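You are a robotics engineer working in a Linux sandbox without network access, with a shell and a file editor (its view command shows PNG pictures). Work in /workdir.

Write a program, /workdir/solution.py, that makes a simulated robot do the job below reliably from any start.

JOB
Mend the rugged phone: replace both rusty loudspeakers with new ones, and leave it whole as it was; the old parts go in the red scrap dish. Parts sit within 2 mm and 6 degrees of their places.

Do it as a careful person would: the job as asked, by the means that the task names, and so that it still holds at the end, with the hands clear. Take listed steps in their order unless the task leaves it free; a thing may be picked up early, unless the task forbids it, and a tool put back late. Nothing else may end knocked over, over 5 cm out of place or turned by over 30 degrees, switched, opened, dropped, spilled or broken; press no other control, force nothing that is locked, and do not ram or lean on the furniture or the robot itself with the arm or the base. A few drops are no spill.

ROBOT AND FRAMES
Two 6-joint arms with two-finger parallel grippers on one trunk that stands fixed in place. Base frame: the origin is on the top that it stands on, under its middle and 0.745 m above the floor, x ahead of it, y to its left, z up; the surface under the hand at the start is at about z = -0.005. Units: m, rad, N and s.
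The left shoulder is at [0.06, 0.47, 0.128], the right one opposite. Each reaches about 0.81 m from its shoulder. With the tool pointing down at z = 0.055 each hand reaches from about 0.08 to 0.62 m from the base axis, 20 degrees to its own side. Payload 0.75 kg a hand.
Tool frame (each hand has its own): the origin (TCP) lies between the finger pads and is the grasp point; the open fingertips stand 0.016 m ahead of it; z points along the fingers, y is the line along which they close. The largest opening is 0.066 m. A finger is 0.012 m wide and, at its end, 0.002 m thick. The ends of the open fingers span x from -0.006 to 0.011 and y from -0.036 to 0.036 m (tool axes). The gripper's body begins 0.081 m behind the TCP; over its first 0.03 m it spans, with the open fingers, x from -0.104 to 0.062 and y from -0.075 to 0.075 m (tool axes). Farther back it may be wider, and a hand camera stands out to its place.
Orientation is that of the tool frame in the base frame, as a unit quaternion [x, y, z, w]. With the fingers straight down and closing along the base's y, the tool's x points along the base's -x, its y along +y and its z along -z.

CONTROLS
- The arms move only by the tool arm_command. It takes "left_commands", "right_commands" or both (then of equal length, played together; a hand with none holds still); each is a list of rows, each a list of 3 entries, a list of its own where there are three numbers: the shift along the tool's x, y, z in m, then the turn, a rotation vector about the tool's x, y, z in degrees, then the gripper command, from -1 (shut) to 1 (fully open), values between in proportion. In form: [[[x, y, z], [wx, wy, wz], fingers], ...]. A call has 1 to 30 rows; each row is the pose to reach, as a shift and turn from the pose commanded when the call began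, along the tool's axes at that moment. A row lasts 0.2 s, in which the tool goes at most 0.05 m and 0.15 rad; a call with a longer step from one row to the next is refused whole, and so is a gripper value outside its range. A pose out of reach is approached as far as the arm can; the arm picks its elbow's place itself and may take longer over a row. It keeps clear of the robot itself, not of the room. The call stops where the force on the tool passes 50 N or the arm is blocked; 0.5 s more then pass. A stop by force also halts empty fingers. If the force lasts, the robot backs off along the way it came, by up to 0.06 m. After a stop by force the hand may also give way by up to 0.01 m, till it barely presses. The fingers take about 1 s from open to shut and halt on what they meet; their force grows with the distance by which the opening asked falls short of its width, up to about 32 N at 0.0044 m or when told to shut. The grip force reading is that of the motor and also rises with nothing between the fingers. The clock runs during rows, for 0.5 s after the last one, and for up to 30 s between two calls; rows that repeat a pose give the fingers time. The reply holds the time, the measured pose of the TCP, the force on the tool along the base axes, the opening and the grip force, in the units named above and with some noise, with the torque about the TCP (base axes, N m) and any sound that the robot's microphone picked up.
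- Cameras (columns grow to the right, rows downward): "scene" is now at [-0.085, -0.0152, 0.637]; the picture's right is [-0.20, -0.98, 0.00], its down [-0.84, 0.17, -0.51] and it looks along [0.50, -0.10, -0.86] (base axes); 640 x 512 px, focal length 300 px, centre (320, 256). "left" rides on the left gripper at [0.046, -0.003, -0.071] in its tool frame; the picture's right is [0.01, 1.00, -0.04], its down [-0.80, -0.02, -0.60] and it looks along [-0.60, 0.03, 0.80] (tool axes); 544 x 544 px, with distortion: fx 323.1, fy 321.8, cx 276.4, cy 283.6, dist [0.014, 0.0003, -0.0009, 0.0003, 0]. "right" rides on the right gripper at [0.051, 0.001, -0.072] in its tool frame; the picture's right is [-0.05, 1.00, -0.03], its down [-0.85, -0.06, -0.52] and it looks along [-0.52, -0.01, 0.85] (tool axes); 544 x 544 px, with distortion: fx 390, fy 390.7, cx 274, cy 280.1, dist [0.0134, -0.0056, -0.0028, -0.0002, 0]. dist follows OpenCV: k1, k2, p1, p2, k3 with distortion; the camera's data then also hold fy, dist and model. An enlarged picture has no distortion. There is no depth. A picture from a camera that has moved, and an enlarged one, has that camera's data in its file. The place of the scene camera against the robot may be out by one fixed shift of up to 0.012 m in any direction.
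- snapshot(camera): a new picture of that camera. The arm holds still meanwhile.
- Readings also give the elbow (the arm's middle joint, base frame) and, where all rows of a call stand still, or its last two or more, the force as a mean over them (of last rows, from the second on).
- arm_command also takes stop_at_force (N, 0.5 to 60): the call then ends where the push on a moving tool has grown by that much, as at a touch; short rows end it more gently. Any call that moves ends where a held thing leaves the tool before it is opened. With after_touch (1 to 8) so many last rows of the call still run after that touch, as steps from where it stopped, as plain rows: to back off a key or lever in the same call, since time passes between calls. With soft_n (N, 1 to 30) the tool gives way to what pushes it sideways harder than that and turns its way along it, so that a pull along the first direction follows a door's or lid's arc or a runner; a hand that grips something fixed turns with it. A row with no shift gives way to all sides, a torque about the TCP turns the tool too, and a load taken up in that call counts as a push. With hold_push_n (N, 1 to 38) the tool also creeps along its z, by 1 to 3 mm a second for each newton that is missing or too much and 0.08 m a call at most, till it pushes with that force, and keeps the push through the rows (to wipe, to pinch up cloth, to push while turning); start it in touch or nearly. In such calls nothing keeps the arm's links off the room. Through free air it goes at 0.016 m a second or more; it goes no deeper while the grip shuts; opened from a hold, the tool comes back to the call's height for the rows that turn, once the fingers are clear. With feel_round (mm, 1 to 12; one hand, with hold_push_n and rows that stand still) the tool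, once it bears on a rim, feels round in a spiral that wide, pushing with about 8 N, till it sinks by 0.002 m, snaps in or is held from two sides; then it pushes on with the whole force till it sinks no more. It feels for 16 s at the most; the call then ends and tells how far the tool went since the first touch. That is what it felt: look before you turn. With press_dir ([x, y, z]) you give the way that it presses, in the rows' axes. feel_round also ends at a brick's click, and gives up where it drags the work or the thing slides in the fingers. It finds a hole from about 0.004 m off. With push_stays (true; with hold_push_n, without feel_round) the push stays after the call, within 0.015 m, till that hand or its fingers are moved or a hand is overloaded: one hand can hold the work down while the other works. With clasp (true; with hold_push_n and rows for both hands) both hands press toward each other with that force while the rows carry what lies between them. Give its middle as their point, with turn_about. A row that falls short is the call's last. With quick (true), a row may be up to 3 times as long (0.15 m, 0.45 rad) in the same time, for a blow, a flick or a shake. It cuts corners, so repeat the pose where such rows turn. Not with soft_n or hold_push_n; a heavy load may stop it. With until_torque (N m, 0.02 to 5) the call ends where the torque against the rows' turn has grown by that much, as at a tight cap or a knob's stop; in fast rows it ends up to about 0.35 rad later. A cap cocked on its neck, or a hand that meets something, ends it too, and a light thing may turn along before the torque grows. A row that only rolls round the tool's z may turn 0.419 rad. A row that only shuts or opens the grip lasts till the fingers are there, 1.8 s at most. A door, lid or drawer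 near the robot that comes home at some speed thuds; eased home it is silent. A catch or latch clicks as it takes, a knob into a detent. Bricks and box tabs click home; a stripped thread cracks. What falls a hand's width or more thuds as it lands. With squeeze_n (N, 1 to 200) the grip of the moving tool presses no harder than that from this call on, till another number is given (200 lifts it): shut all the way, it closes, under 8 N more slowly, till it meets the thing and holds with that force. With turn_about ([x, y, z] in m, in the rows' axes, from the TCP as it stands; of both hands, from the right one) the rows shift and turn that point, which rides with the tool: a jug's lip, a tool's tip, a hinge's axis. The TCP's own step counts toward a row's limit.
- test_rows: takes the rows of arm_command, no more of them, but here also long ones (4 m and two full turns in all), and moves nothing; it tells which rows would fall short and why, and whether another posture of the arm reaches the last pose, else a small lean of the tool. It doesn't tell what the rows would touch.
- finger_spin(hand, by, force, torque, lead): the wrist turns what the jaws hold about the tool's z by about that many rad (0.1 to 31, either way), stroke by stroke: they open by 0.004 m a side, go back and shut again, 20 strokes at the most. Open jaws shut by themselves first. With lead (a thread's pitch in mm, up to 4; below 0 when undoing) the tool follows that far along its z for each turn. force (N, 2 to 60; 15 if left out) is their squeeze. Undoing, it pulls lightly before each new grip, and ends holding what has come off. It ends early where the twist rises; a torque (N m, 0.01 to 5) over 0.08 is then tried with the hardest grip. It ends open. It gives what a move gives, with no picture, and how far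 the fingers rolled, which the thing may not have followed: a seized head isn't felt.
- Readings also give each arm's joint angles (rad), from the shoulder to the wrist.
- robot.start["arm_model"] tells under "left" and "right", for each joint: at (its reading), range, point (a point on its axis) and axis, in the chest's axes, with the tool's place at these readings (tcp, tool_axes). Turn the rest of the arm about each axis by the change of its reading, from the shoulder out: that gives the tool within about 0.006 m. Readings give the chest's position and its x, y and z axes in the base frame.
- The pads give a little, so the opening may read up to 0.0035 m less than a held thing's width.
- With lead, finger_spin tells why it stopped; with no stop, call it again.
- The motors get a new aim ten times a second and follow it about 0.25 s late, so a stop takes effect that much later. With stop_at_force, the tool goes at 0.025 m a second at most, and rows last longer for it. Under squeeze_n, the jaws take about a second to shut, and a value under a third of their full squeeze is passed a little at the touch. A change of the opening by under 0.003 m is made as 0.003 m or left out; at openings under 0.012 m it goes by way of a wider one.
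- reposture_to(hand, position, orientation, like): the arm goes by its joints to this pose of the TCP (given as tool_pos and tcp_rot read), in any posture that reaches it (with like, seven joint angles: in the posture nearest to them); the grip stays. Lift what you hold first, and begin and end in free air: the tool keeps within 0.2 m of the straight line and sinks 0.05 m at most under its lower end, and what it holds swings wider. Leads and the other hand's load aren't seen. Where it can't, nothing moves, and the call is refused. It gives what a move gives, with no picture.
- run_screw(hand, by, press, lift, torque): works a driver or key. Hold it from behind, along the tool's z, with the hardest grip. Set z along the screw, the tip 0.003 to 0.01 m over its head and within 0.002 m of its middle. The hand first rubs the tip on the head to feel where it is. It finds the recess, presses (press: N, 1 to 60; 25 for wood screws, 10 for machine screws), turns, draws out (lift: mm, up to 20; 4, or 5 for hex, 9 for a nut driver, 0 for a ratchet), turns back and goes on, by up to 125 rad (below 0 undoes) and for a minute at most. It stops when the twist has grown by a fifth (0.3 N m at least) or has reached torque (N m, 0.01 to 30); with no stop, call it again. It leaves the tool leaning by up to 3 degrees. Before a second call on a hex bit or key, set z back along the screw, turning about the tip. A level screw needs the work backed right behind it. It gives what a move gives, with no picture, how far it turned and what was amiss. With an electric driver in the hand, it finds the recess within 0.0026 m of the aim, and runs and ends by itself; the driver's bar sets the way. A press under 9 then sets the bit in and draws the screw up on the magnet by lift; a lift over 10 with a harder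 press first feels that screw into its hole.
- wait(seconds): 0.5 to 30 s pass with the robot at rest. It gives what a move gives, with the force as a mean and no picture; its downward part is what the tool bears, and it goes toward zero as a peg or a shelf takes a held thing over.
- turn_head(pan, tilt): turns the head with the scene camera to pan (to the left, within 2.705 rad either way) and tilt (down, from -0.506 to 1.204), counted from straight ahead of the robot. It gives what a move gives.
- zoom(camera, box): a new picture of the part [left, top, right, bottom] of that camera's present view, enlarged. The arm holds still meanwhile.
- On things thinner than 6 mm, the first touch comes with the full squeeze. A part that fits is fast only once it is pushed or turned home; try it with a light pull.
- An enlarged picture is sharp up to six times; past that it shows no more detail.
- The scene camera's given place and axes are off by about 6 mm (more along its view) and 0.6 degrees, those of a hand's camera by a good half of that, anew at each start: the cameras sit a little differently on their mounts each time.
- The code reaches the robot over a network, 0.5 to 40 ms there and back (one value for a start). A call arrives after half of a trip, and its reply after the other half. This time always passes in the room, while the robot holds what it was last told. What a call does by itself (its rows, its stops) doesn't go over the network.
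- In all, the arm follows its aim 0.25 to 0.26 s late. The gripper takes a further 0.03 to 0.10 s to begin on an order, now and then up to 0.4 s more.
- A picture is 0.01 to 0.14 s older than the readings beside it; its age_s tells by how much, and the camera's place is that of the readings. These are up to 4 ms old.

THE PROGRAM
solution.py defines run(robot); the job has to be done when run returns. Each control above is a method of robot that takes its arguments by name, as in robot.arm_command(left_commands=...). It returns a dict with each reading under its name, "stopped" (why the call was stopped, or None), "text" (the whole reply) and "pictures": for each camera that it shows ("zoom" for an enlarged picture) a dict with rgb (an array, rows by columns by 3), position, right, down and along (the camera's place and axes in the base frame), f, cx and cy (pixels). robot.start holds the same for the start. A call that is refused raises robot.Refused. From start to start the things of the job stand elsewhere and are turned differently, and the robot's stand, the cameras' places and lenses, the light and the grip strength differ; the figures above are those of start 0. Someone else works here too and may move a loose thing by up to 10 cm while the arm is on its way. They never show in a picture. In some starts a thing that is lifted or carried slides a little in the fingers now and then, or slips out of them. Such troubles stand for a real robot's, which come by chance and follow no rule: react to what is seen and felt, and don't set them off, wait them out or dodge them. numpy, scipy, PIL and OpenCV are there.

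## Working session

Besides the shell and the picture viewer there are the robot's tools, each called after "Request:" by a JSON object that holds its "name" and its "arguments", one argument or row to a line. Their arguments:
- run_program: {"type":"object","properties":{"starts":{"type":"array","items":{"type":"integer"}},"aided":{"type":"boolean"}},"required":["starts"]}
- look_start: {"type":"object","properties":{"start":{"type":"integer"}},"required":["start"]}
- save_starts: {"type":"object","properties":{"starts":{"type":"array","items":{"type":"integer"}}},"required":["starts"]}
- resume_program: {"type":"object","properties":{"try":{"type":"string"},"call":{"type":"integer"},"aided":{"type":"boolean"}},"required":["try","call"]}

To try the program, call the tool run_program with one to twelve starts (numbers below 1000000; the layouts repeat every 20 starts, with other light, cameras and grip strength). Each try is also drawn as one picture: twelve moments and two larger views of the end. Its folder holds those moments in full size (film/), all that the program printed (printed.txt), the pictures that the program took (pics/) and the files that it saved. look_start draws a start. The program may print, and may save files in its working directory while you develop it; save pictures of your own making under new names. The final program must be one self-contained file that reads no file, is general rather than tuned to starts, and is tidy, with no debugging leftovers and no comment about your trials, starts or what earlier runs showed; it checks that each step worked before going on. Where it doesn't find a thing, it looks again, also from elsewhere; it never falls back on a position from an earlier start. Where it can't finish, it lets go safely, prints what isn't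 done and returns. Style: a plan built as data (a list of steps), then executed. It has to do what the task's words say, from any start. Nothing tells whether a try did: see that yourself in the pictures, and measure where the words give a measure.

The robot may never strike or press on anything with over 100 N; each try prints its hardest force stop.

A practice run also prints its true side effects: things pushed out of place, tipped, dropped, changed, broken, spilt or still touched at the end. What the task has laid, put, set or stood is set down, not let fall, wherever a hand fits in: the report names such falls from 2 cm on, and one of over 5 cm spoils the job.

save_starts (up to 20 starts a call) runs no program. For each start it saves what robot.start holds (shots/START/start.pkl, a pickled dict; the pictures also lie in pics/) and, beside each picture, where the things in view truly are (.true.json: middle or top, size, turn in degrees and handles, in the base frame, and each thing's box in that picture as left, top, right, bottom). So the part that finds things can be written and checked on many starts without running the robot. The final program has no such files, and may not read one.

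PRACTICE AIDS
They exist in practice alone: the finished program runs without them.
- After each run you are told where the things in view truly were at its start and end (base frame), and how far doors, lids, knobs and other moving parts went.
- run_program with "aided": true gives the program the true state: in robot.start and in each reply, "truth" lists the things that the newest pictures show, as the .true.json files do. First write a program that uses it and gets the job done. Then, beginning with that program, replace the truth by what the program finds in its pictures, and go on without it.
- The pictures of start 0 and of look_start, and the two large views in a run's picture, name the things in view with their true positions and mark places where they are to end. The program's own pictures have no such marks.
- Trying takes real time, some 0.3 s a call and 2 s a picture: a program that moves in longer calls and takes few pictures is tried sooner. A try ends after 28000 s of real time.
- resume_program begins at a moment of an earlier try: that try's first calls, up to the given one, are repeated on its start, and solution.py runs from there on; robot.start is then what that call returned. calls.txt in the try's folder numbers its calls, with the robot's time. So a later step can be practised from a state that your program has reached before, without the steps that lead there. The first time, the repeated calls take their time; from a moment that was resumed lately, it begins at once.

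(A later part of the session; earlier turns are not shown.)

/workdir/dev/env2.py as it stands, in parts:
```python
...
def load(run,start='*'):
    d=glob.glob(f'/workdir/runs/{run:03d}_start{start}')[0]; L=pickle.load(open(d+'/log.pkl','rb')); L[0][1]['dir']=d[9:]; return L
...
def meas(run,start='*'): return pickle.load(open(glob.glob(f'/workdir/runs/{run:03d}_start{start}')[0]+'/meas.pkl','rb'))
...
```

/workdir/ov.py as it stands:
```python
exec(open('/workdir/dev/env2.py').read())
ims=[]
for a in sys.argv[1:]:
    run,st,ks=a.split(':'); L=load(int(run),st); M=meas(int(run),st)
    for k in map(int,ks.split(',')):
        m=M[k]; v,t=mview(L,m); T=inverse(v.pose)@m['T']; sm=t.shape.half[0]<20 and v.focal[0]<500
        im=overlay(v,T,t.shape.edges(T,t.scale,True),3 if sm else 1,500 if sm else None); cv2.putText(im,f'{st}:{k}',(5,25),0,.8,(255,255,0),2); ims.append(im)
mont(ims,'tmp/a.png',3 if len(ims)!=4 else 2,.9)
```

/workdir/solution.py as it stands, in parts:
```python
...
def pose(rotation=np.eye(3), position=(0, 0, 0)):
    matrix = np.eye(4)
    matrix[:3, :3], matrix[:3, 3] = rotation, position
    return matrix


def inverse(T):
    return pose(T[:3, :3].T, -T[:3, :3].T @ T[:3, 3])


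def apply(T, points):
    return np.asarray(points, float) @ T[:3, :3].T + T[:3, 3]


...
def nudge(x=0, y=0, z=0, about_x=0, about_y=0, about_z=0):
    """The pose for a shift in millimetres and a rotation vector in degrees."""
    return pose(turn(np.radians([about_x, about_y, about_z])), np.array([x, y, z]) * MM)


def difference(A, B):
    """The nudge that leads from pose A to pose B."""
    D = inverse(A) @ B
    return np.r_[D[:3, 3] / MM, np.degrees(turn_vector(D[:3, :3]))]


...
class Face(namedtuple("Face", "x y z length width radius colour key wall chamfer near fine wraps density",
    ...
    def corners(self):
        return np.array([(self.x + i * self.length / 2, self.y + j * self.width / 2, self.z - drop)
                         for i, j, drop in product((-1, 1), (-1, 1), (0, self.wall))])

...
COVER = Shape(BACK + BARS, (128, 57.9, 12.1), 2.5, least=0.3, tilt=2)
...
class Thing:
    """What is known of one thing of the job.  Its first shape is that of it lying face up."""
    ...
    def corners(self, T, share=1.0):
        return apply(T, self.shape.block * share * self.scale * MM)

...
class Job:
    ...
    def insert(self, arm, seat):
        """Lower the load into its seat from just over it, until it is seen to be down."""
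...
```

Request:
{"name": "run_program", "arguments": {
  "starts": [205,210,211,212,213,214,215,216,217,218,219,225],
  "aided": true
}}

```text
start 205: the program ran to its end; ended at 549 s after 549 calls; force stops 0; side effects: none; picture: runs/052_start205/film.png
truly, at the start (base frame, m): clamped rugged phone middle [0.344, 0.058, 0.018], turned -109.0 degrees; new loudspeaker middle [0.275, -0.153, 0.012], turned -111.0 degrees; new loudspeaker middle [0.207, -0.133, 0.012], turned -102.0 degrees; phone back cover middle [0.344, 0.058, 0.033], turned -109.0 degrees; red scrap dish top [0.181, -0.2, 0.005], turned -100.0 degrees; rugged phone leaflet middle [0.479, -0.221, 0.122], turned -105.0 degrees; red scrap dish middle [0.181, -0.2, 0.01], turned -100.0 degrees; phone job board middle [0.284, -0.015, 0.002], turned -106.0 degrees
truly, at the end (base frame, m): clamped rugged phone middle [0.343, 0.058, 0.018], turned -109.0 degrees; phone back cover middle [0.343, 0.058, 0.033], turned -109.0 degrees; rusty loudspeaker middle [0.179, -0.217, 0.01], turned -100.0 degrees; rusty loudspeaker middle [0.181, -0.184, 0.01], turned 80.0 degrees; red scrap dish top [0.181, -0.2, 0.005], turned -100.0 degrees; red scrap dish middle [0.181, -0.2, 0.01], turned -100.0 degrees; rugged phone leaflet middle [0.479, -0.221, 0.122], turned -105.0 degrees
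The phone is mended.

start 210: the program ran to its end; ended at 523 s after 505 calls; force stops 0; side effects: none; picture: runs/052_start210/film.png
truly, at the start (base frame, m): clamped rugged phone middle [0.319, 0.15, 0.021], turned -116.0 degrees; new loudspeaker middle [0.346, -0.078, 0.015], turned -85.0 degrees; new loudspeaker middle [0.272, -0.09, 0.015], turned -76.0 degrees; phone back cover middle [0.319, 0.15, 0.037], turned -116.0 degrees; red scrap dish top [0.294, -0.214, 0.008], turned 68.0 degrees; phone job board middle [0.292, 0.055, 0.004], turned -80.0 degrees; rugged phone leaflet middle [0.561, 0.061, 0.13], turned -86.0 degrees; red scrap dish middle [0.294, -0.214, 0.011], turned 68.0 degrees
truly, at the end (base frame, m): clamped rugged phone middle [0.319, 0.15, 0.021], turned -116.0 degrees; phone back cover middle [0.319, 0.15, 0.037], turned -116.0 degrees; rusty loudspeaker middle [0.287, -0.223, 0.012], turned 68.0 degrees; rusty loudspeaker middle [0.3, -0.189, 0.012], turned 68.0 degrees; red scrap dish top [0.294, -0.214, 0.008], turned 68.0 degrees; lead box middle [0.211, -0.653, 0.007], turned -173.0 degrees; wrapped phone middle [0.375, -0.694, 0.007], turned 3.0 degrees; red scrap dish middle [0.294, -0.214, 0.011], turned 68.0 degrees; teal mailer left inner wall middle [0.21, -0.742, -0.001], turned to 0.0 degrees (shut 90.0, open 0.0); teal mailer left lid wing middle [0.387, -0.804, -0.001], turned to 0.0 degrees (shut 90.0, open 0.0); phone job board middle [0.292, 0.055, 0.004], turned -80.0 degrees
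truly, parts that move: teal mailer left inner wall turns from 90 (shut) to 0 (open) degrees: 0 at the start, 0 to 0 on the way, 0 at the end; teal mailer left lid wing turns from 90 (shut) to 0 (open) degrees: 0 at the start, 0 to 0 on the way, 0 at the end; teal mailer left back ear turns from 90 (shut) to 0 (open) degrees: 0 at the start, 0 to 0 on the way, 0 at the end; teal mailer left outer wall turns from 90 (shut) to 0 (open) degrees: -0 at the start, -0 to -0 on the way, -0 at the end; teal mailer left front ear turns from 90 (shut) to 0 (open) degrees: -0 at the start, -0 to -0 on the way, -0 at the end
Setback: the rusty loudspeaker is not where it was.
Setback: the hand does not come to rest at the cover.
The phone is mended.

start 211: the program ran to its end; ended at 478 s after 462 calls; force stops 0; side effects: none; picture: runs/052_start211/film.png
truly, at the start (base frame, m): clamped rugged phone middle [0.395, -0.007, 0.02], turned -74.0 degrees; new loudspeaker middle [0.351, -0.137, 0.015], turned -100.0 degrees; new loudspeaker middle [0.277, -0.13, 0.015], turned -91.0 degrees; phone back cover middle [0.395, -0.007, 0.036], turned -74.0 degrees; red scrap dish top [0.319, -0.207, 0.008], turned 159.0 degrees; phone job board middle [0.332, 0.006, 0.004], turned -95.0 degrees; red scrap dish middle [0.319, -0.207, 0.012], turned 159.0 degrees; rugged phone leaflet middle [0.609, -0.081, 0.129], turned -96.0 degrees
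truly, at the end (base frame, m): clamped rugged phone middle [0.395, -0.007, 0.02], turned -74.0 degrees; phone back cover middle [0.395, -0.007, 0.036], turned -74.0 degrees; rusty loudspeaker middle [0.315, -0.224, 0.012], turned -111.0 degrees; rusty loudspeaker middle [0.328, -0.191, 0.012], turned 68.0 degrees; red scrap dish top [0.319, -0.207, 0.008], turned 159.0 degrees; lead box middle [0.153, -0.632, 0.008], turned -10.0 degrees; red scrap dish middle [0.319, -0.207, 0.012], turned 159.0 degrees; wrapped phone middle [0.319, -0.723, 0.006], turned 17.0 degrees; teal mailer left inner wall middle [0.109, -0.728, -0.001], turned to 0.0 degrees (shut 90.0, open 0.0); teal mailer left wall top middle [0.106, -0.758, -0.001], turned to 0.0 degrees (shut 90.0, open 0.0); teal mailer left back ear middle [0.185, -0.805, -0.001], turned to 0.0 degrees (shut 90.0, open 0.0); teal mailer left lid wing middle [0.271, -0.822, -0.001], turned to 0.0 degrees (shut 90.0, open 0.0); teal mailer left outer wall middle [0.103, -0.79, -0.001], turned to -0.0 degrees (shut 90.0, open 0.0)
truly, parts that move: teal mailer left inner wall turns from 90 (shut) to 0 (open) degrees: 0 at the start, 0 to 0 on the way, 0 at the end; teal mailer left wall top turns from 90 (shut) to 0 (open) degrees: 0 at the start, 0 to 0 on the way, 0 at the end; teal mailer left back ear turns from 90 (shut) to 0 (open) degrees: 0 at the start, 0 to 0 on the way, 0 at the end; teal mailer left outer wall turns from 90 (shut) to 0 (open) degrees: -0 at the start, -0 to -0 on the way, -0 at the end; teal mailer left lid wing turns from 90 (shut) to 0 (open) degrees: 0 at the start, 0 to 0 on the way, 0 at the end
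The phone is mended.

start 212: the program ran to its end; ended at 570 s after 515 calls; force stops 0; side effects: none; picture: runs/052_start212/film.png
truly, at the start (base frame, m): clamped rugged phone middle [0.349, 0.028, 0.014], turned -110.0 degrees; new loudspeaker middle [0.298, -0.109, 0.008], turned 174.0 degrees; new loudspeaker middle [0.242, -0.092, 0.008], turned -82.0 degrees; phone back cover middle [0.349, 0.028, 0.029], turned -110.0 degrees; red scrap dish top [0.275, -0.182, 0.001], turned 86.0 degrees; red scrap dish middle [0.275, -0.182, 0.004], turned 86.0 degrees; phone job board middle [0.291, 0.023, -0.003], turned -94.0 degrees; rugged phone leaflet middle [0.556, 0.03, 0.122], turned -98.0 degrees
truly, at the end (base frame, m): clamped rugged phone middle [0.39, 0.008, 0.014], turned -81.0 degrees; phone back cover middle [0.39, 0.008, 0.029], turned -81.0 degrees; rusty loudspeaker middle [0.274, -0.198, 0.005], turned -94.0 degrees; rusty loudspeaker middle [0.278, -0.167, 0.005], turned 86.0 degrees; red scrap dish top [0.275, -0.182, 0.001], turned 86.0 degrees; wrapped phone middle [0.198, -0.709, -0.001], turned -67.0 degrees; red scrap dish middle [0.275, -0.182, 0.004], turned 86.0 degrees; lead box middle [-0.005, -0.654, 0.014], turned 12.0 degrees; teal mailer left inner wall middle [0.01, -0.738, -0.008], turned to 0.0 degrees (shut 90.0, open 0.0)
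truly, parts that move: teal mailer left inner wall turns from 90 (shut) to 0 (open) degrees: 0 at the start, 0 to 0 on the way, 0 at the end; teal mailer left lid wing turns from 90 (shut) to 0 (open) degrees: 0 at the start, 0 to 0 on the way, 0 at the end; teal mailer left back ear turns from 90 (shut) to 0 (open) degrees: 0 at the start, 0 to 0 on the way, 0 at the end; teal mailer left wall top turns from 90 (shut) to 0 (open) degrees: 0 at the start, 0 to 0 on the way, 0 at the end; teal mailer left outer wall turns from 90 (shut) to 0 (open) degrees: -0 at the start, -0 to -0 on the way, -0 at the end
Setback: the new loudspeaker is not where it was.
Setback: the phone is not where it was.
The phone is mended.

start 213: the program ran to its end; ended at 385 s after 372 calls; force stops 0; side effects: none; picture: runs/052_start213/film.png
truly, at the start (base frame, m): clamped rugged phone middle [0.292, 0.141, 0.014], turned -53.0 degrees; new loudspeaker middle [0.293, -0.046, 0.009], turned -103.0 degrees; new loudspeaker middle [0.22, -0.036, 0.009], turned -94.0 degrees; phone back cover middle [0.292, 0.141, 0.029], turned -53.0 degrees; red scrap dish top [0.233, -0.128, 0.002], turned -162.0 degrees; rugged phone leaflet middle [0.526, -0.041, 0.118], turned -102.0 degrees; red scrap dish middle [0.233, -0.128, 0.007], turned -162.0 degrees; phone job board middle [0.281, 0.095, -0.001], turned -98.0 degrees
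truly, at the end (base frame, m): clamped rugged phone middle [0.292, 0.141, 0.014], turned -53.0 degrees; phone back cover middle [0.292, 0.141, 0.029], turned -53.0 degrees; rusty loudspeaker middle [0.237, -0.143, 0.006], turned -72.0 degrees; rusty loudspeaker middle [0.23, -0.118, 0.006], turned 107.0 degrees; red scrap dish top [0.233, -0.128, 0.002], turned -162.0 degrees; wrapped phone middle [0.123, -0.684, 0.001], turned -14.0 degrees; lead box middle [-0.022, -0.597, 0.002], turned -10.0 degrees; red scrap dish middle [0.233, -0.128, 0.007], turned -162.0 degrees; phone job board middle [0.281, 0.095, -0.001], turned -98.0 degrees; teal mailer left inner wall middle [-0.049, -0.681, -0.007], turned to 0.0 degrees (shut 90.0, open 0.0)
truly, parts that move: teal mailer left inner wall turns from 90 (shut) to 0 (open) degrees: 0 at the start, 0 to 0 on the way, 0 at the end; teal mailer left lid wing turns from 90 (shut) to 0 (open) degrees: 0 at the start, 0 to 0 on the way, 0 at the end; teal mailer left back ear turns from 90 (shut) to 0 (open) degrees: 0 at the start, 0 to 0 on the way, 0 at the end; teal mailer left wall top turns from 90 (shut) to 0 (open) degrees: 0 at the start, 0 to 0 on the way, 0 at the end; teal mailer left outer wall turns from 90 (shut) to 0 (open) degrees: -0 at the start, -0 to -0 on the way, -0 at the end
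The phone is mended.

start 214: the program ran to its end; ended at 413 s after 407 calls; force stops 0; side effects: none; picture: runs/052_start214/film.png
truly, at the start (base frame, m): clamped rugged phone middle [0.348, 0.007, 0.014], turned -89.0 degrees; new loudspeaker middle [0.346, -0.113, 0.009], turned -86.0 degrees; new loudspeaker middle [0.276, -0.124, 0.009], turned -77.0 degrees; phone back cover middle [0.348, 0.007, 0.029], turned -89.0 degrees; red scrap dish top [0.297, -0.222, 0.002], turned 37.0 degrees; phone job board middle [0.297, 0.014, -0.002], turned -81.0 degrees; rugged phone leaflet middle [0.551, 0.027, 0.117], turned -87.0 degrees; red scrap dish middle [0.297, -0.222, 0.006], turned 37.0 degrees
truly, at the end (base frame, m): clamped rugged phone middle [0.348, 0.007, 0.014], turned -89.0 degrees; phone back cover middle [0.348, 0.007, 0.029], turned -89.0 degrees; rusty loudspeaker middle [0.282, -0.232, 0.006], turned -143.0 degrees; rusty loudspeaker middle [0.311, -0.215, 0.006], turned 37.0 degrees; red scrap dish top [0.297, -0.222, 0.002], turned 37.0 degrees; lead box middle [0.218, -0.671, 0.001], turned -5.0 degrees; red scrap dish middle [0.297, -0.222, 0.006], turned 37.0 degrees; wrapped phone middle [0.389, -0.706, 0.0], turned -11.0 degrees; teal mailer left inner wall middle [0.189, -0.772, -0.007], turned to 0.0 degrees (shut 90.0, open 0.0); teal mailer left back ear middle [0.276, -0.836, -0.007], turned to 0.0 degrees (shut 90.0, open 0.0); teal mailer left outer wall middle [0.193, -0.834, -0.007], turned to -0.0 degrees (shut 90.0, open 0.0); teal mailer left lid wing middle [0.364, -0.839, -0.007], turned to 0.0 degrees (shut 90.0, open 0.0); teal mailer left front ear middle [0.11, -0.847, -0.007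], turned to -0.0 degrees (shut 90.0, open 0.0)
truly, parts that move: teal mailer left inner wall turns from 90 (shut) to 0 (open) degrees: 0 at the start, 0 to 0 on the way, 0 at the end; teal mailer left back ear turns from 90 (shut) to 0 (open) degrees: 0 at the start, 0 to 0 on the way, 0 at the end; teal mailer left outer wall turns from 90 (shut) to 0 (open) degrees: -0 at the start, -0 to -0 on the way, -0 at the end; teal mailer left lid wing turns from 90 (shut) to 0 (open) degrees: 0 at the start, 0 to 0 on the way, 0 at the end; teal mailer left front ear turns from 90 (shut) to 0 (open) degrees: -0 at the start, -0 to -0 on the way, -0 at the end
The phone is mended.

start 215: the program ran to its end; ended at 478 s after 445 calls; force stops 0; side effects: none; picture: runs/052_start215/film.png
truly, at the start (base frame, m): clamped rugged phone middle [0.238, 0.164, 0.014], turned -106.0 degrees; new loudspeaker middle [0.28, -0.092, 0.01], turned 91.0 degrees; new loudspeaker middle [0.205, -0.099, 0.01], turned 100.0 degrees; phone back cover middle [0.238, 0.164, 0.029], turned -106.0 degrees; red scrap dish top [0.2, -0.204, 0.003], turned 47.0 degrees; phone job board middle [0.234, 0.045, 0.0], turned -84.0 degrees; rugged phone leaflet middle [0.483, 0.113, 0.116], turned -84.0 degrees; red scrap dish middle [0.2, -0.204, 0.007], turned 47.0 degrees
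truly, at the end (base frame, m): clamped rugged phone middle [0.237, 0.165, 0.014], turned -105.0 degrees; phone back cover middle [0.237, 0.165, 0.029], turned -105.0 degrees; rusty loudspeaker middle [0.212, -0.213, 0.007], turned -43.0 degrees; rusty loudspeaker middle [0.183, -0.191, 0.007], turned 137.0 degrees; red scrap dish top [0.2, -0.204, 0.003], turned 47.0 degrees; lead box middle [0.139, -0.652, 0.016], turned 8.0 degrees; wrapped phone middle [0.304, -0.689, 0.002], turned 4.0 degrees; red scrap dish middle [0.2, -0.204, 0.007], turned 47.0 degrees; rugged phone leaflet middle [0.483, 0.113, 0.116], turned -84.0 degrees; phone job board middle [0.234, 0.045, 0.0], turned -84.0 degrees
truly, parts that move: teal mailer left outer wall turns from 90 (shut) to 0 (open) degrees: -0 at the start, -0 to -0 on the way, -0 at the end; teal mailer left back ear turns from 90 (shut) to 0 (open) degrees: 0 at the start, 0 to 0 on the way, 0 at the end; teal mailer left inner wall turns from 90 (shut) to 0 (open) degrees: 0 at the start, 0 to 0 on the way, 0 at the end
The phone is mended.

start 216: the program ran to its end; ended at 464 s after 437 calls; force stops 0; side effects: none; picture: runs/052_start216/film.png
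truly, at the start (base frame, m): clamped rugged phone middle [0.356, 0.076, 0.021], turned -84.0 degrees; new loudspeaker middle [0.342, -0.064, 0.016], turned -86.0 degrees; new loudspeaker middle [0.276, -0.074, 0.016], turned -77.0 degrees; phone back cover middle [0.356, 0.076, 0.036], turned -84.0 degrees; red scrap dish top [0.316, -0.166, 0.009], turned 116.0 degrees; red scrap dish middle [0.316, -0.166, 0.013], turned 116.0 degrees; phone job board middle [0.295, 0.056, 0.006], turned -81.0 degrees; rugged phone leaflet middle [0.582, 0.061, 0.125], turned -90.0 degrees
truly, at the end (base frame, m): clamped rugged phone middle [0.356, 0.076, 0.021], turned -84.0 degrees; phone back cover middle [0.356, 0.076, 0.036], turned -84.0 degrees; rusty loudspeaker middle [0.311, -0.151, 0.013], turned -64.0 degrees; rusty loudspeaker middle [0.35, -0.157, 0.013], turned 25.0 degrees; red scrap dish top [0.318, -0.166, 0.009], turned 116.0 degrees; red scrap dish middle [0.318, -0.166, 0.013], turned 116.0 degrees; phone job board middle [0.295, 0.056, 0.006], turned -81.0 degrees
truly, parts that move: teal mailer left inner wall turns from 90 (shut) to 0 (open) degrees: 0 at the start, 0 to 0 on the way, 0 at the end; teal mailer left back ear turns from 90 (shut) to 0 (open) degrees: 0 at the start, 0 to 0 on the way, 0 at the end; teal mailer left outer wall turns from 90 (shut) to 0 (open) degrees: -0 at the start, -0 to -0 on the way, -0 at the end
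The phone is mended.

start 217: the program ran to its end; ended at 440 s after 435 calls; force stops 0; side effects: none; picture: runs/052_start217/film.png
truly, at the start (base frame, m): clamped rugged phone middle [0.284, 0.069, 0.018], turned -75.0 degrees; new loudspeaker middle [0.273, -0.14, 0.013], turned 83.0 degrees; new loudspeaker middle [0.197, -0.138, 0.013], turned 92.0 degrees; phone back cover middle [0.284, 0.069, 0.032], turned -75.0 degrees; red scrap dish top [0.123, -0.111, 0.006], turned 88.0 degrees; rugged phone leaflet middle [0.497, -0.081, 0.118], turned -94.0 degrees; phone job board middle [0.245, 0.004, 0.003], turned -92.0 degrees; red scrap dish middle [0.123, -0.111, 0.009], turned 88.0 degrees
truly, at the end (base frame, m): clamped rugged phone middle [0.284, 0.069, 0.018], turned -75.0 degrees; phone back cover middle [0.284, 0.069, 0.032], turned -75.0 degrees; rusty loudspeaker middle [0.123, -0.139, 0.01], turned -92.0 degrees; rusty loudspeaker middle [0.122, -0.105, 0.01], turned 87.0 degrees; red scrap dish top [0.123, -0.111, 0.006], turned 88.0 degrees; red scrap dish middle [0.123, -0.111, 0.009], turned 88.0 degrees
truly, parts that move: teal mailer left inner wall turns from 90 (shut) to 0 (open) degrees: 0 at the start, 0 to 0 on the way, 0 at the end; teal mailer left lid wing turns from 90 (shut) to 0 (open) degrees: 0 at the start, 0 to 0 on the way, 0 at the end; teal mailer left wall top turns from 90 (shut) to 0 (open) degrees: 0 at the start, 0 to 0 on the way, 0 at the end; teal mailer left back ear turns from 90 (shut) to 0 (open) degrees: 0 at the start, 0 to 0 on the way, 0 at the end
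The phone is mended.

start 218: the program ran to its end; ended at 473 s after 442 calls; force stops 0; side effects: none; picture: runs/052_start218/film.png
truly, at the start (base frame, m): clamped rugged phone middle [0.294, 0.124, 0.021], turned -99.0 degrees; new loudspeaker middle [0.295, -0.105, 0.016], turned -99.0 degrees; new loudspeaker middle [0.218, -0.1, 0.016], turned -90.0 degrees; phone back cover middle [0.294, 0.124, 0.037], turned -99.0 degrees; red scrap dish top [0.3, -0.212, 0.009], turned 176.0 degrees; rugged phone leaflet middle [0.544, 0.138, 0.121], turned -99.0 degrees; phone job board middle [0.273, 0.042, 0.005], turned -94.0 degrees; red scrap dish middle [0.3, -0.212, 0.013], turned 176.0 degrees
truly, at the end (base frame, m): clamped rugged phone middle [0.294, 0.124, 0.021], turned -99.0 degrees; phone back cover middle [0.294, 0.124, 0.037], turned -99.0 degrees; rusty loudspeaker middle [0.301, -0.228, 0.013], turned -95.0 degrees; rusty loudspeaker middle [0.302, -0.2, 0.013], turned 85.0 degrees; red scrap dish top [0.3, -0.212, 0.009], turned 176.0 degrees; wrapped phone middle [0.228, -0.648, 0.007], turned -18.0 degrees; red scrap dish middle [0.3, -0.212, 0.013], turned 176.0 degrees; rugged phone leaflet middle [0.544, 0.138, 0.121], turned -99.0 degrees; phone job board middle [0.273, 0.042, 0.005], turned -94.0 degrees
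truly, parts that move: teal mailer left inner wall turns from 90 (shut) to 0 (open) degrees: 0 at the start, 0 to 0 on the way, 0 at the end; teal mailer left lid wing turns from 90 (shut) to 0 (open) degrees: 0 at the start, 0 to 0 on the way, 0 at the end; teal mailer left back ear turns from 90 (shut) to 0 (open) degrees: 0 at the start, 0 to 0 on the way, 0 at the end; teal mailer left outer wall turns from 90 (shut) to 0 (open) degrees: -0 at the start, -0 to -0 on the way, -0 at the end
The phone is mended.

start 219: the program ran to its end; ended at 478 s after 458 calls; force stops 0; side effects: none; picture: runs/052_start219/film.png
truly, at the start (base frame, m): clamped rugged phone middle [0.346, 0.094, 0.013], turned -93.0 degrees; new loudspeaker middle [0.377, -0.065, 0.008], turned -81.0 degrees; new loudspeaker middle [0.307, -0.077, 0.008], turned 104.0 degrees; phone back cover middle [0.346, 0.094, 0.027], turned -93.0 degrees; red scrap dish top [0.413, -0.147, 0.002], turned -160.0 degrees; red scrap dish middle [0.413, -0.147, 0.005], turned -160.0 degrees; phone job board middle [0.324, 0.062, -0.002], turned -80.0 degrees; rugged phone leaflet middle [0.559, 0.157, 0.117], turned -79.0 degrees
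truly, at the end (base frame, m): clamped rugged phone middle [0.346, 0.094, 0.013], turned -93.0 degrees; phone back cover middle [0.346, 0.094, 0.027], turned -93.0 degrees; rusty loudspeaker middle [0.398, -0.147, 0.005], turned -159.0 degrees; rusty loudspeaker middle [0.431, -0.137, 0.005], turned 21.0 degrees; red scrap dish top [0.413, -0.147, 0.002], turned -160.0 degrees; lead box middle [0.303, -0.64, 0.014], turned 5.0 degrees; wrapped phone middle [0.428, -0.661, 0.001], turned 43.0 degrees; teal mailer left inner wall middle [0.288, -0.725, -0.007], turned to 0.0 degrees (shut 90.0, open 0.0); teal mailer left wall top middle [0.293, -0.755, -0.007], turned to 0.0 degrees (shut 90.0, open 0.0); teal mailer left outer wall middle [0.299, -0.786, -0.007], turned to -0.0 degrees (shut 90.0, open 0.0); teal mailer left back ear middle [0.382, -0.779, -0.007], turned to 0.0 degrees (shut 90.0, open 0.0); teal mailer left front ear middle [0.217, -0.806, -0.007], turned to -0.0 degrees (shut 90.0, open 0.0); red scrap dish middle [0.413, -0.147, 0.005], turned -160.0 degrees; rugged phone leaflet middle [0.559, 0.157, 0.117], turned -79.0 degrees; phone job board middle [0.324, 0.061, -0.002], turned -80.0 degrees
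truly, parts that move: teal mailer left inner wall turns from 90 (shut) to 0 (open) degrees: 0 at the start, 0 to 0 on the way, 0 at the end; teal mailer left wall top turns from 90 (shut) to 0 (open) degrees: 0 at the start, 0 to 0 on the way, 0 at the end; teal mailer left outer wall turns from 90 (shut) to 0 (open) degrees: -0 at the start, -0 to -0 on the way, -0 at the end; teal mailer left back ear turns from 90 (shut) to 0 (open) degrees: 0 at the start, 0 to 0 on the way, 0 at the end; teal mailer left front ear turns from 90 (shut) to 0 (open) degrees: -0 at the start, -0 to -0 on the way, -0 at the end; teal mailer left lid wing turns from 90 (shut) to 0 (open) degrees: 0 at the start, 0 to 0 on the way, 0 at the end
The phone is mended.

start 225: the program ran to its end; ended at 500 s after 476 calls; force stops 0; side effects: none; picture: runs/052_start225/film.png
truly, at the start (base frame, m): clamped rugged phone middle [0.344, 0.058, 0.018], turned -109.0 degrees; new loudspeaker middle [0.275, -0.153, 0.012], turned -111.0 degrees; new loudspeaker middle [0.207, -0.133, 0.012], turned -102.0 degrees; phone back cover middle [0.344, 0.058, 0.033], turned -109.0 degrees; red scrap dish top [0.181, -0.2, 0.005], turned -100.0 degrees; rugged phone leaflet middle [0.479, -0.221, 0.122], turned -105.0 degrees; red scrap dish middle [0.181, -0.2, 0.01], turned -100.0 degrees; phone job board middle [0.284, -0.015, 0.002], turned -106.0 degrees
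truly, at the end (base frame, m): clamped rugged phone middle [0.344, 0.058, 0.018], turned -109.0 degrees; phone back cover middle [0.344, 0.058, 0.033], turned -109.0 degrees; rusty loudspeaker middle [0.176, -0.231, 0.01], turned -100.0 degrees; rusty loudspeaker middle [0.183, -0.183, 0.01], turned 80.0 degrees; red scrap dish top [0.181, -0.2, 0.005], turned -100.0 degrees; red scrap dish middle [0.181, -0.2, 0.01], turned -100.0 degrees; rugged phone leaflet middle [0.479, -0.221, 0.122], turned -105.0 degrees; wrapped phone middle [0.069, -0.793, 0.004], turned -17.0 degrees; lead box middle [-0.071, -0.699, 0.006], turned -13.0 degrees
The phone is mended.
```

```bash
cd /workdir; grep -H " right DISH\| left DISH" runs/052*/trace.txt | sed 's/  */ /g; s/runs.052_start//; s/.trace.txt//' | cut -c1-70; python3 - <<'E'
import pickle,numpy as np
L=pickle.load(open('runs/052_start212/log.pkl','rb'))
last=None
for i,(c,kw,r) in enumerate(L):
    for t in (r.get('truth') or []):
        if isinstance(t,dict) and t.get('name')=='clamped rugged phone':
            s={k:(np.round(v,2).tolist() if isinstance(v,(list,tuple)) else v) for k,v in t.items() if k not in('name','box','size','handles','boxes') and 'box' not in k}
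            if str(s)!=last: print(i,c,str(s)[:150])
            last=str(s)
E
W=140 ./tr 52 212 | grep -v '^[0-9]* c[0-9]' | grep -B8 -A3 'SETBACK the phone'
```

```text
205:131 m29 right DISH 1.0 [-8.4 5.3 2.6 -0. 0.3 3.1]
205:215 m53 right DISH 1.0 [-10.2 5.2 5.9 0.4 0.2 2.9]
210:126 m40 right DISH 1.0 [-3.8 25.1 -5.2 0.5 -0.6 -2.4]
210:225 m73 right DISH 1.0 [-6.3 25.6 -5.3 1.4 -2.1 -2.4]
211:121 m32 right DISH 1.0 [-0.8 2.2 0.7 0. 0. -0.1]
211:210 m56 right DISH 1.0 [-0.7 5.1 2.1 -0.2 -0.4 -0.5]
212:117 m28 right DISH 1.0 [10.2 -8.2 7.2 -0.1 -0.9 -1.8]
212:167 m43 right DISH 1.0 [11.3 -7. 6.1 0.8 -0.4 -1.9]
213:81 m26 left DISH 0.81 [ 7.1 2.3 1.6 -1. 4.2 -2.3]
213:128 m42 left DISH 0.93 [-0. 2.9 3. 0.1 -0.5 -1.8]
214:134 m33 right DISH 0.95 [ 1.4 -2.5 5.7 -0.4 -0.4 -4.1]
214:188 m48 right DISH 0.95 [ 0.9 -2.8 6.1 0.5 0.3 -4.1]
215:93 m26 right DISH 1.0 [ 0.9 9.3 1. 0.7 -0.6 0.1]
215:180 m50 right DISH 1.0 [-3.1 8.3 0.7 0.4 -0.3 -0.7]
216:118 m32 right DISH 0.8 [ 2.2 -15.8 3.4 -1.7 -1.3 -1.1]
216:160 m47 left DISH 0.95 [ 3.9 1.5 5.2 -0.9 -0.4 -2. ]
217:116 m29 left DISH 0.83 [-13.2 -0.2 -1.4 4.5 2.3 1.9]
217:177 m45 left DISH 0.78 [-13. 5.4 0.9 0.9 1. 4.2]
218:87 m29 right DISH 0.94 [17. -2.3 -2.4 2.7 -0.4 4.2]
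218:177 m53 right DISH 1.0 [13.1 -7.5 3.8 2.1 -0.2 4.6]
219:126 m35 right DISH 0.89 [ 13.4 -13.1 0.1 1.2 1.1 -2.5]
219:217 m59 right DISH 1.0 [ 15.3 -16.5 7.6 0.8 1.1 -2.3]
225:90 m26 right DISH 0.98 [-13.7 -6.7 2.4 -0.2 0.5 3.5]
225:174 m50 right DISH 0.91 [-28.1 -9.5 6. 0.3 0.6 3.3]
0 start {'centre': [0.35, 0.03, 0.01], 'yaw': -110.0, 'tilt': 0, 'foot_top_z': [-0.0, 0.03]}
451 arm_command {'centre': [0.36, 0.02, 0.01], 'yaw': -99.0, 'tilt': 0, 'foot_top_z': [-0.0, 0.03]}
453 arm_command {'centre': [0.39, 0.01, 0.01], 'yaw': -81.0, 'tilt': 5, 'foot_top_z': [-0.01, 0.04]}
456 arm_command {'centre': [0.39, 0.01, 0.01], 'yaw': -81.0, 'tilt': 0, 'foot_top_z': [-0.0, 0.03]}
499 arm_command {'centre': [0.39, 0.01, 0.01], 'yaw': -81.0, 'tilt': 2, 'foot_top_z': [-0.01, 0.03]}
500 arm_command {'centre': [0.39, 0.01, 0.01], 'yaw': -81.0, 'tilt': 0, 'foot_top_z': [-0.0, 0.03]}
445 m125 left COVER 1.0 [0.2 0.1 0.3 -0.1 -0.1 0.2]
450 m126 left COVER 1.0 [-0.8 0 -4.3 0.3 4.6 0 ]
450 m127 left PHONE 0.9 [9.2 -6.2 11.7 0.7 -0.7 -0.3]
450 - insert left 
452 m128 left COVER 1.0 [-0.1 0 0.1 0.1 0 0 ]
452 m129 left PHONE 0.84 [1.8 18.9 -1.1 -0.2 -0.1 10.9]
454 m130 left COVER 1.0 [0 -0.1 0.7 -0.2 -0.7 -0.1]
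454 m131 left PHONE 0.34 [-13.6 -0.6 -4.7 -0.5 -0.5 -3.6]
454 SETBACK the phone is not where it was
456 == close_phone
462 m132 scene PHONE 0.83 [-2. 42.2 -11.3 0.5 0.2 18.5]
466 m133 left COVER 1.0 [0.2 0 -0.1 0 -0.1 -0.1]
```

```bash
cd /workdir && W=150 ./tr 52 212 close_phone | sed -n 1,18p; python3 - <<'E'
import pickle,numpy as np,cv2,sys
from solution import *
np.set_printoptions(precision=1,suppress=True,linewidth=200)
L=pickle.load(open('runs/052_start212/log.pkl','rb')); M=pickle.load(open('runs/052_start212/meas.pkl','rb'))
for i in range(446,457):
    c,kw,r=L[i]
    print(i,c,len(kw.get('left_commands',[])),r.get('left_tool_pos'),r.get('left_ft_force'),[(t['name'][:7],t['centre'],t['yaw'],t['tilt'],t['foot_top_z']) for t in (r.get('truth') or []) if t.get('name') in('clamped rugged phone','phone back cover')])
for a in (126,128): print(difference(M[a+1]['T']@nudge(z=24.5*M[a]['scale']),M[a]['T']))
ims=[cv2.imdecode(L[i][2]['pictures']['left']['jpg'],1) for i in (450,452,454)]
cv2.imwrite('tmp/a.png',np.hstack(ims))
E
```

```text
427 == close_phone
429 m119 scene COVER 1.0 [20.3 -1.1 -22.5 0.1 -0.5 0 ]
431 m120 scene PHONE 0.93 [-3.3 7.4 -11.4 0.3 0.2 0 ]
431 - pick_up left cover 0 0
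435 m121 left COVER 1.0 [0.5 7.7 -7.5 -0.6 -1.2 -0.5]
437 m122 left COVER 1.0 [-0.2 1.2 0.8 -0.1 -0.1 0 ]
438 settle 0 [0.1 0 1. ] [-0.2 0.1 0.1]
439 m123 left COVER 1.0 [-0.1 0.2 0.2 0 0 0 ]
441 settle 1 [-0.4 0 -0.1] [0 0.1 0.1]
442 m124 left COVER 1.0 [0.1 0.3 -0.2 0 -0.1 0 ]
443 grasp w 0.06 of 60.8 hold [0.4 -0.1 -0.1 0 0.2 0.1] head 0 lean 0 q [0.5 0 2.4 0 0.7 1.2]
445 m125 left COVER 1.0 [0.2 0.1 0.3 -0.1 -0.1 0.2]
450 m126 left COVER 1.0 [-0.8 0 -4.3 0.3 4.6 0 ]
450 m127 left PHONE 0.9 [9.2 -6.2 11.7 0.7 -0.7 -0.3]
450 - insert left 
452 m128 left COVER 1.0 [-0.1 0 0.1 0.1 0 0 ]
452 m129 left PHONE 0.84 [1.8 18.9 -1.1 -0.2 -0.1 10.9]
454 m130 left COVER 1.0 [0 -0.1 0.7 -0.2 -0.7 -0.1]
446 arm_command 5 [0.3049, 0.3481, 0.0688] [-1.0, 0.1, -4.0] [('clamped', [0.349, 0.028, 0.014], -110.0, 0, [-0.003, 0.03]), ('phone b', [0.341, 0.385, 0.055], 44.0, 0, [0.048, 0.061])]
447 arm_command 22 [0.3243, 0.1372, 0.0694] [-3.5, 4.0, -1.0] [('clamped', [0.349, 0.028, 0.014], -110.0, 0, [-0.003, 0.03]), ('phone b', [0.324, 0.092, 0.054], -92.0, 2, [0.046, 0.063])]
448 arm_command 4 [0.3265, 0.1073, 0.0696] [-4.3, 5.6, -0.4] [('clamped', [0.349, 0.028, 0.014], -110.0, 0, [-0.003, 0.03]), ('phone b', [0.312, 0.066, 0.05], -110.0, 6, [0.037, 0.064])]
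449 arm_command 2 [0.3256, 0.1064, 0.0595] [0.7, -1.2, 1.0] [('clamped', [0.349, 0.028, 0.014], -110.0, 0, [-0.003, 0.03]), ('phone b', [0.311, 0.065, 0.04], -110.0, 5, [0.028, 0.053])]
450 snapshot 0 None None [('clamped', [0.349, 0.028, 0.014], -110.0, 0, [-0.003, 0.03]), ('phone b', [0.311, 0.065, 0.04], -110.0, 5, [0.028, 0.053])]
451 arm_command 6 [0.3457, 0.083, 0.058] [-9.1, 9.7, 0.4] [('clamped', [0.365, 0.02, 0.014], -99.0, 0, [-0.003, 0.03]), ('phone b', [0.329, 0.04, 0.043], -111.0, 1, [0.035, 0.05])]
452 snapshot 0 None None [('clamped', [0.365, 0.02, 0.014], -99.0, 0, [-0.003, 0.03]), ('phone b', [0.329, 0.04, 0.043], -111.0, 1, [0.035, 0.05])]
453 arm_command 5 [0.365, 0.063, 0.0584] [-10.4, 7.9, 1.7] [('clamped', [0.392, 0.008, 0.014], -81.0, 5, [-0.01, 0.038]), ('phone b', [0.357, 0.017, 0.045], -100.0, 1, [0.037, 0.052])]
454 snapshot 0 None None [('clamped', [0.392, 0.008, 0.014], -81.0, 5, [-0.01, 0.038]), ('phone b', [0.357, 0.017, 0.045], -100.0, 1, [0.037, 0.052])]
455 arm_command 2 [0.3654, 0.0626, 0.0591] [-5.3, 3.1, 0.6] [('clamped', [0.392, 0.008, 0.014], -81.0, 5, [-0.01, 0.038]), ('phone b', [0.358, 0.017, 0.045], -100.0, 1, [0.038, 0.053])]
456 arm_command 3 [0.3683, 0.062, 0.0696] [-1.4, 0.5, -3.6] [('clamped', [0.391, 0.008, 0.014], -81.0, 0, [-0.003, 0.031]), ('phone b', [0.361, 0.016, 0.056], -100.0, 1, [0.048, 0.063])]
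[-21.1 -47.3  10.4  -0.2   5.1   0.1]
[-14.  -38.4  12.7  -0.1   0.7 -12. ]
```

View /workdir/tmp/a.png

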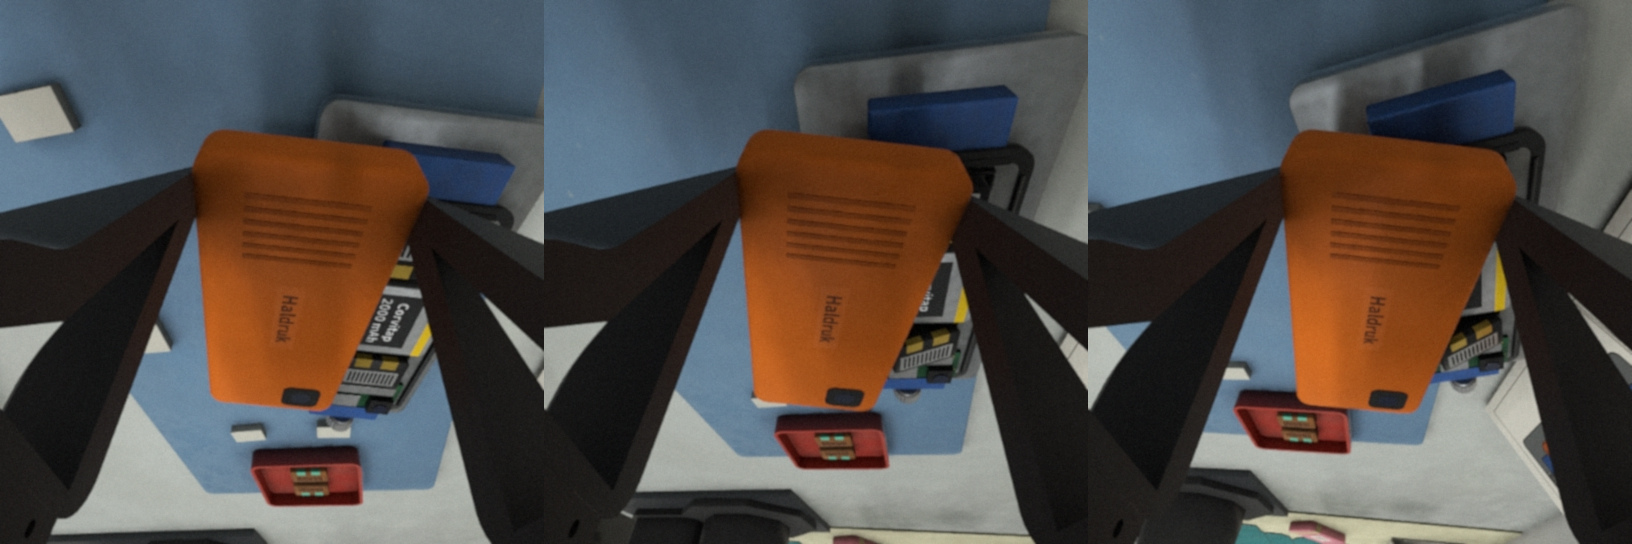

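```bash
cd /workdir && cat > tmp/clr.py <<'E'
import pickle,glob,numpy as np,sys
sys.path.insert(0,'/workdir')
from solution import *
np.set_printoptions(precision=0,suppress=True,linewidth=200)
R=[]
for d in sorted(sum((glob.glob(f'runs/{p}_*') for p in sys.argv[1:]),[])):
    M=pickle.load(open(d+'/meas.pkl','rb')); row=[]
    for a,m in zip(M,M[1:]):
        if m['shape']=='PHONE' and a['shape']=='COVER' and a['idx']==m['idx']:
            c=Thing('c',COVER); c.scale=m['scale']; S=m['T']@nudge(z=24.5*c.scale)
            low=apply(inverse(S),c.corners(a['T']))[:,2].min()*1e3
            if not row: row=[(m['T']-m['guess'])[2,3]*1e3,difference(a['guess'],a['T'])[4],m['q']*100]
            row.append(low)
            if len(row)==5: row+= [np.linalg.norm(difference(m['guess'],m['T'])[:2]),m['q']*100]
            if len(row)==8: R.append(row); break
R=np.array(R)
for n,c in zip('phone_dz droop q1 low1 low2 shift2 q2 low3'.split(),R.T): c=np.sort(c); print(n,c[:6],np.median(c).round(),c[-6:])
E
python3 tmp/clr.py '04[589]' 050 052; python3 - <<'E'
import pickle,numpy as np
from solution import *
np.set_printoptions(precision=1,suppress=True,linewidth=200)
L=pickle.load(open('runs/052_start212/log.pkl','rb'))
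for i in (446,449,451,453,456,462,470,480):
    T=L[i][2].get('truth') or []
    p=[t for t in T if t['name']=='clamped rugged phone'][0]; P=pose(nudge(about_z=p['yaw'])[:3,:3],p['centre'])
    print(i,[((apply(inverse(P),t['centre'])*1e3).round().tolist(),(t['yaw']-p['yaw'])%360,t['tilt']) for t in T if t['name']=='new loudspeaker'])
E
python3 ov.py 52:216:32,47 52:217:29,45 52:225:50 52:210:73
```

```text
phone_dz [-1.  0.  1.  1.  1.  1.] 10.0 [14. 14. 14. 15. 16. 20.]
droop [-10.  -1.  -0.  -0.  -0.  -0.] 0.0 [3. 3. 4. 4. 5. 5.]
q1 [82. 84. 88. 89. 90. 90.] 94.0 [98. 98. 99. 99. 99. 99.]
low1 [1. 4. 6. 6. 6. 7.] 14.0 [22. 22. 22. 22. 22. 24.]
low2 [ 7.  8.  9.  9.  9. 10.] 12.0 [14. 14. 14. 15. 15. 15.]
shift2 [0. 0. 0. 1. 1. 1.] 1.0 [ 4.  4.  5.  5.  6. 19.]
q2 [80. 84. 84. 91. 92. 92.] 99.0 [100. 100. 100. 100. 100. 100.]
low3 [ 6.  8. 10. 10. 10. 10.] 12.0 [13. 13. 13. 13. 13. 18.]
446 [([-50.0, -1.0, 13.0], 0.0, 0), ([22.0, -1.0, 13.0], 180.0, 0)]
449 [([-50.0, -1.0, 13.0], 0.0, 0), ([22.0, -1.0, 13.0], 180.0, 0)]
451 [([-49.0, -1.0, 13.0], 0.0, 0), ([23.0, 2.0, 18.0], 181.0, 17)]
453 [([-48.0, 2.0, 15.0], 0.0, 5), ([25.0, 3.0, 18.0], 183.0, 24)]
456 [([-50.0, -0.0, 13.0], 0.0, 0), ([25.0, 5.0, 24.0], 183.0, 42)]
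462 [([-50.0, -0.0, 13.0], 0.0, 0), ([22.0, -0.0, 13.0], 180.0, 0)]
470 [([-50.0, -0.0, 13.0], 0.0, 0), ([22.0, -0.0, 13.0], 180.0, 0)]
480 [([-50.0, -0.0, 13.0], 0.0, 0), ([22.0, -0.0, 13.0], 180.0, 0)]
```

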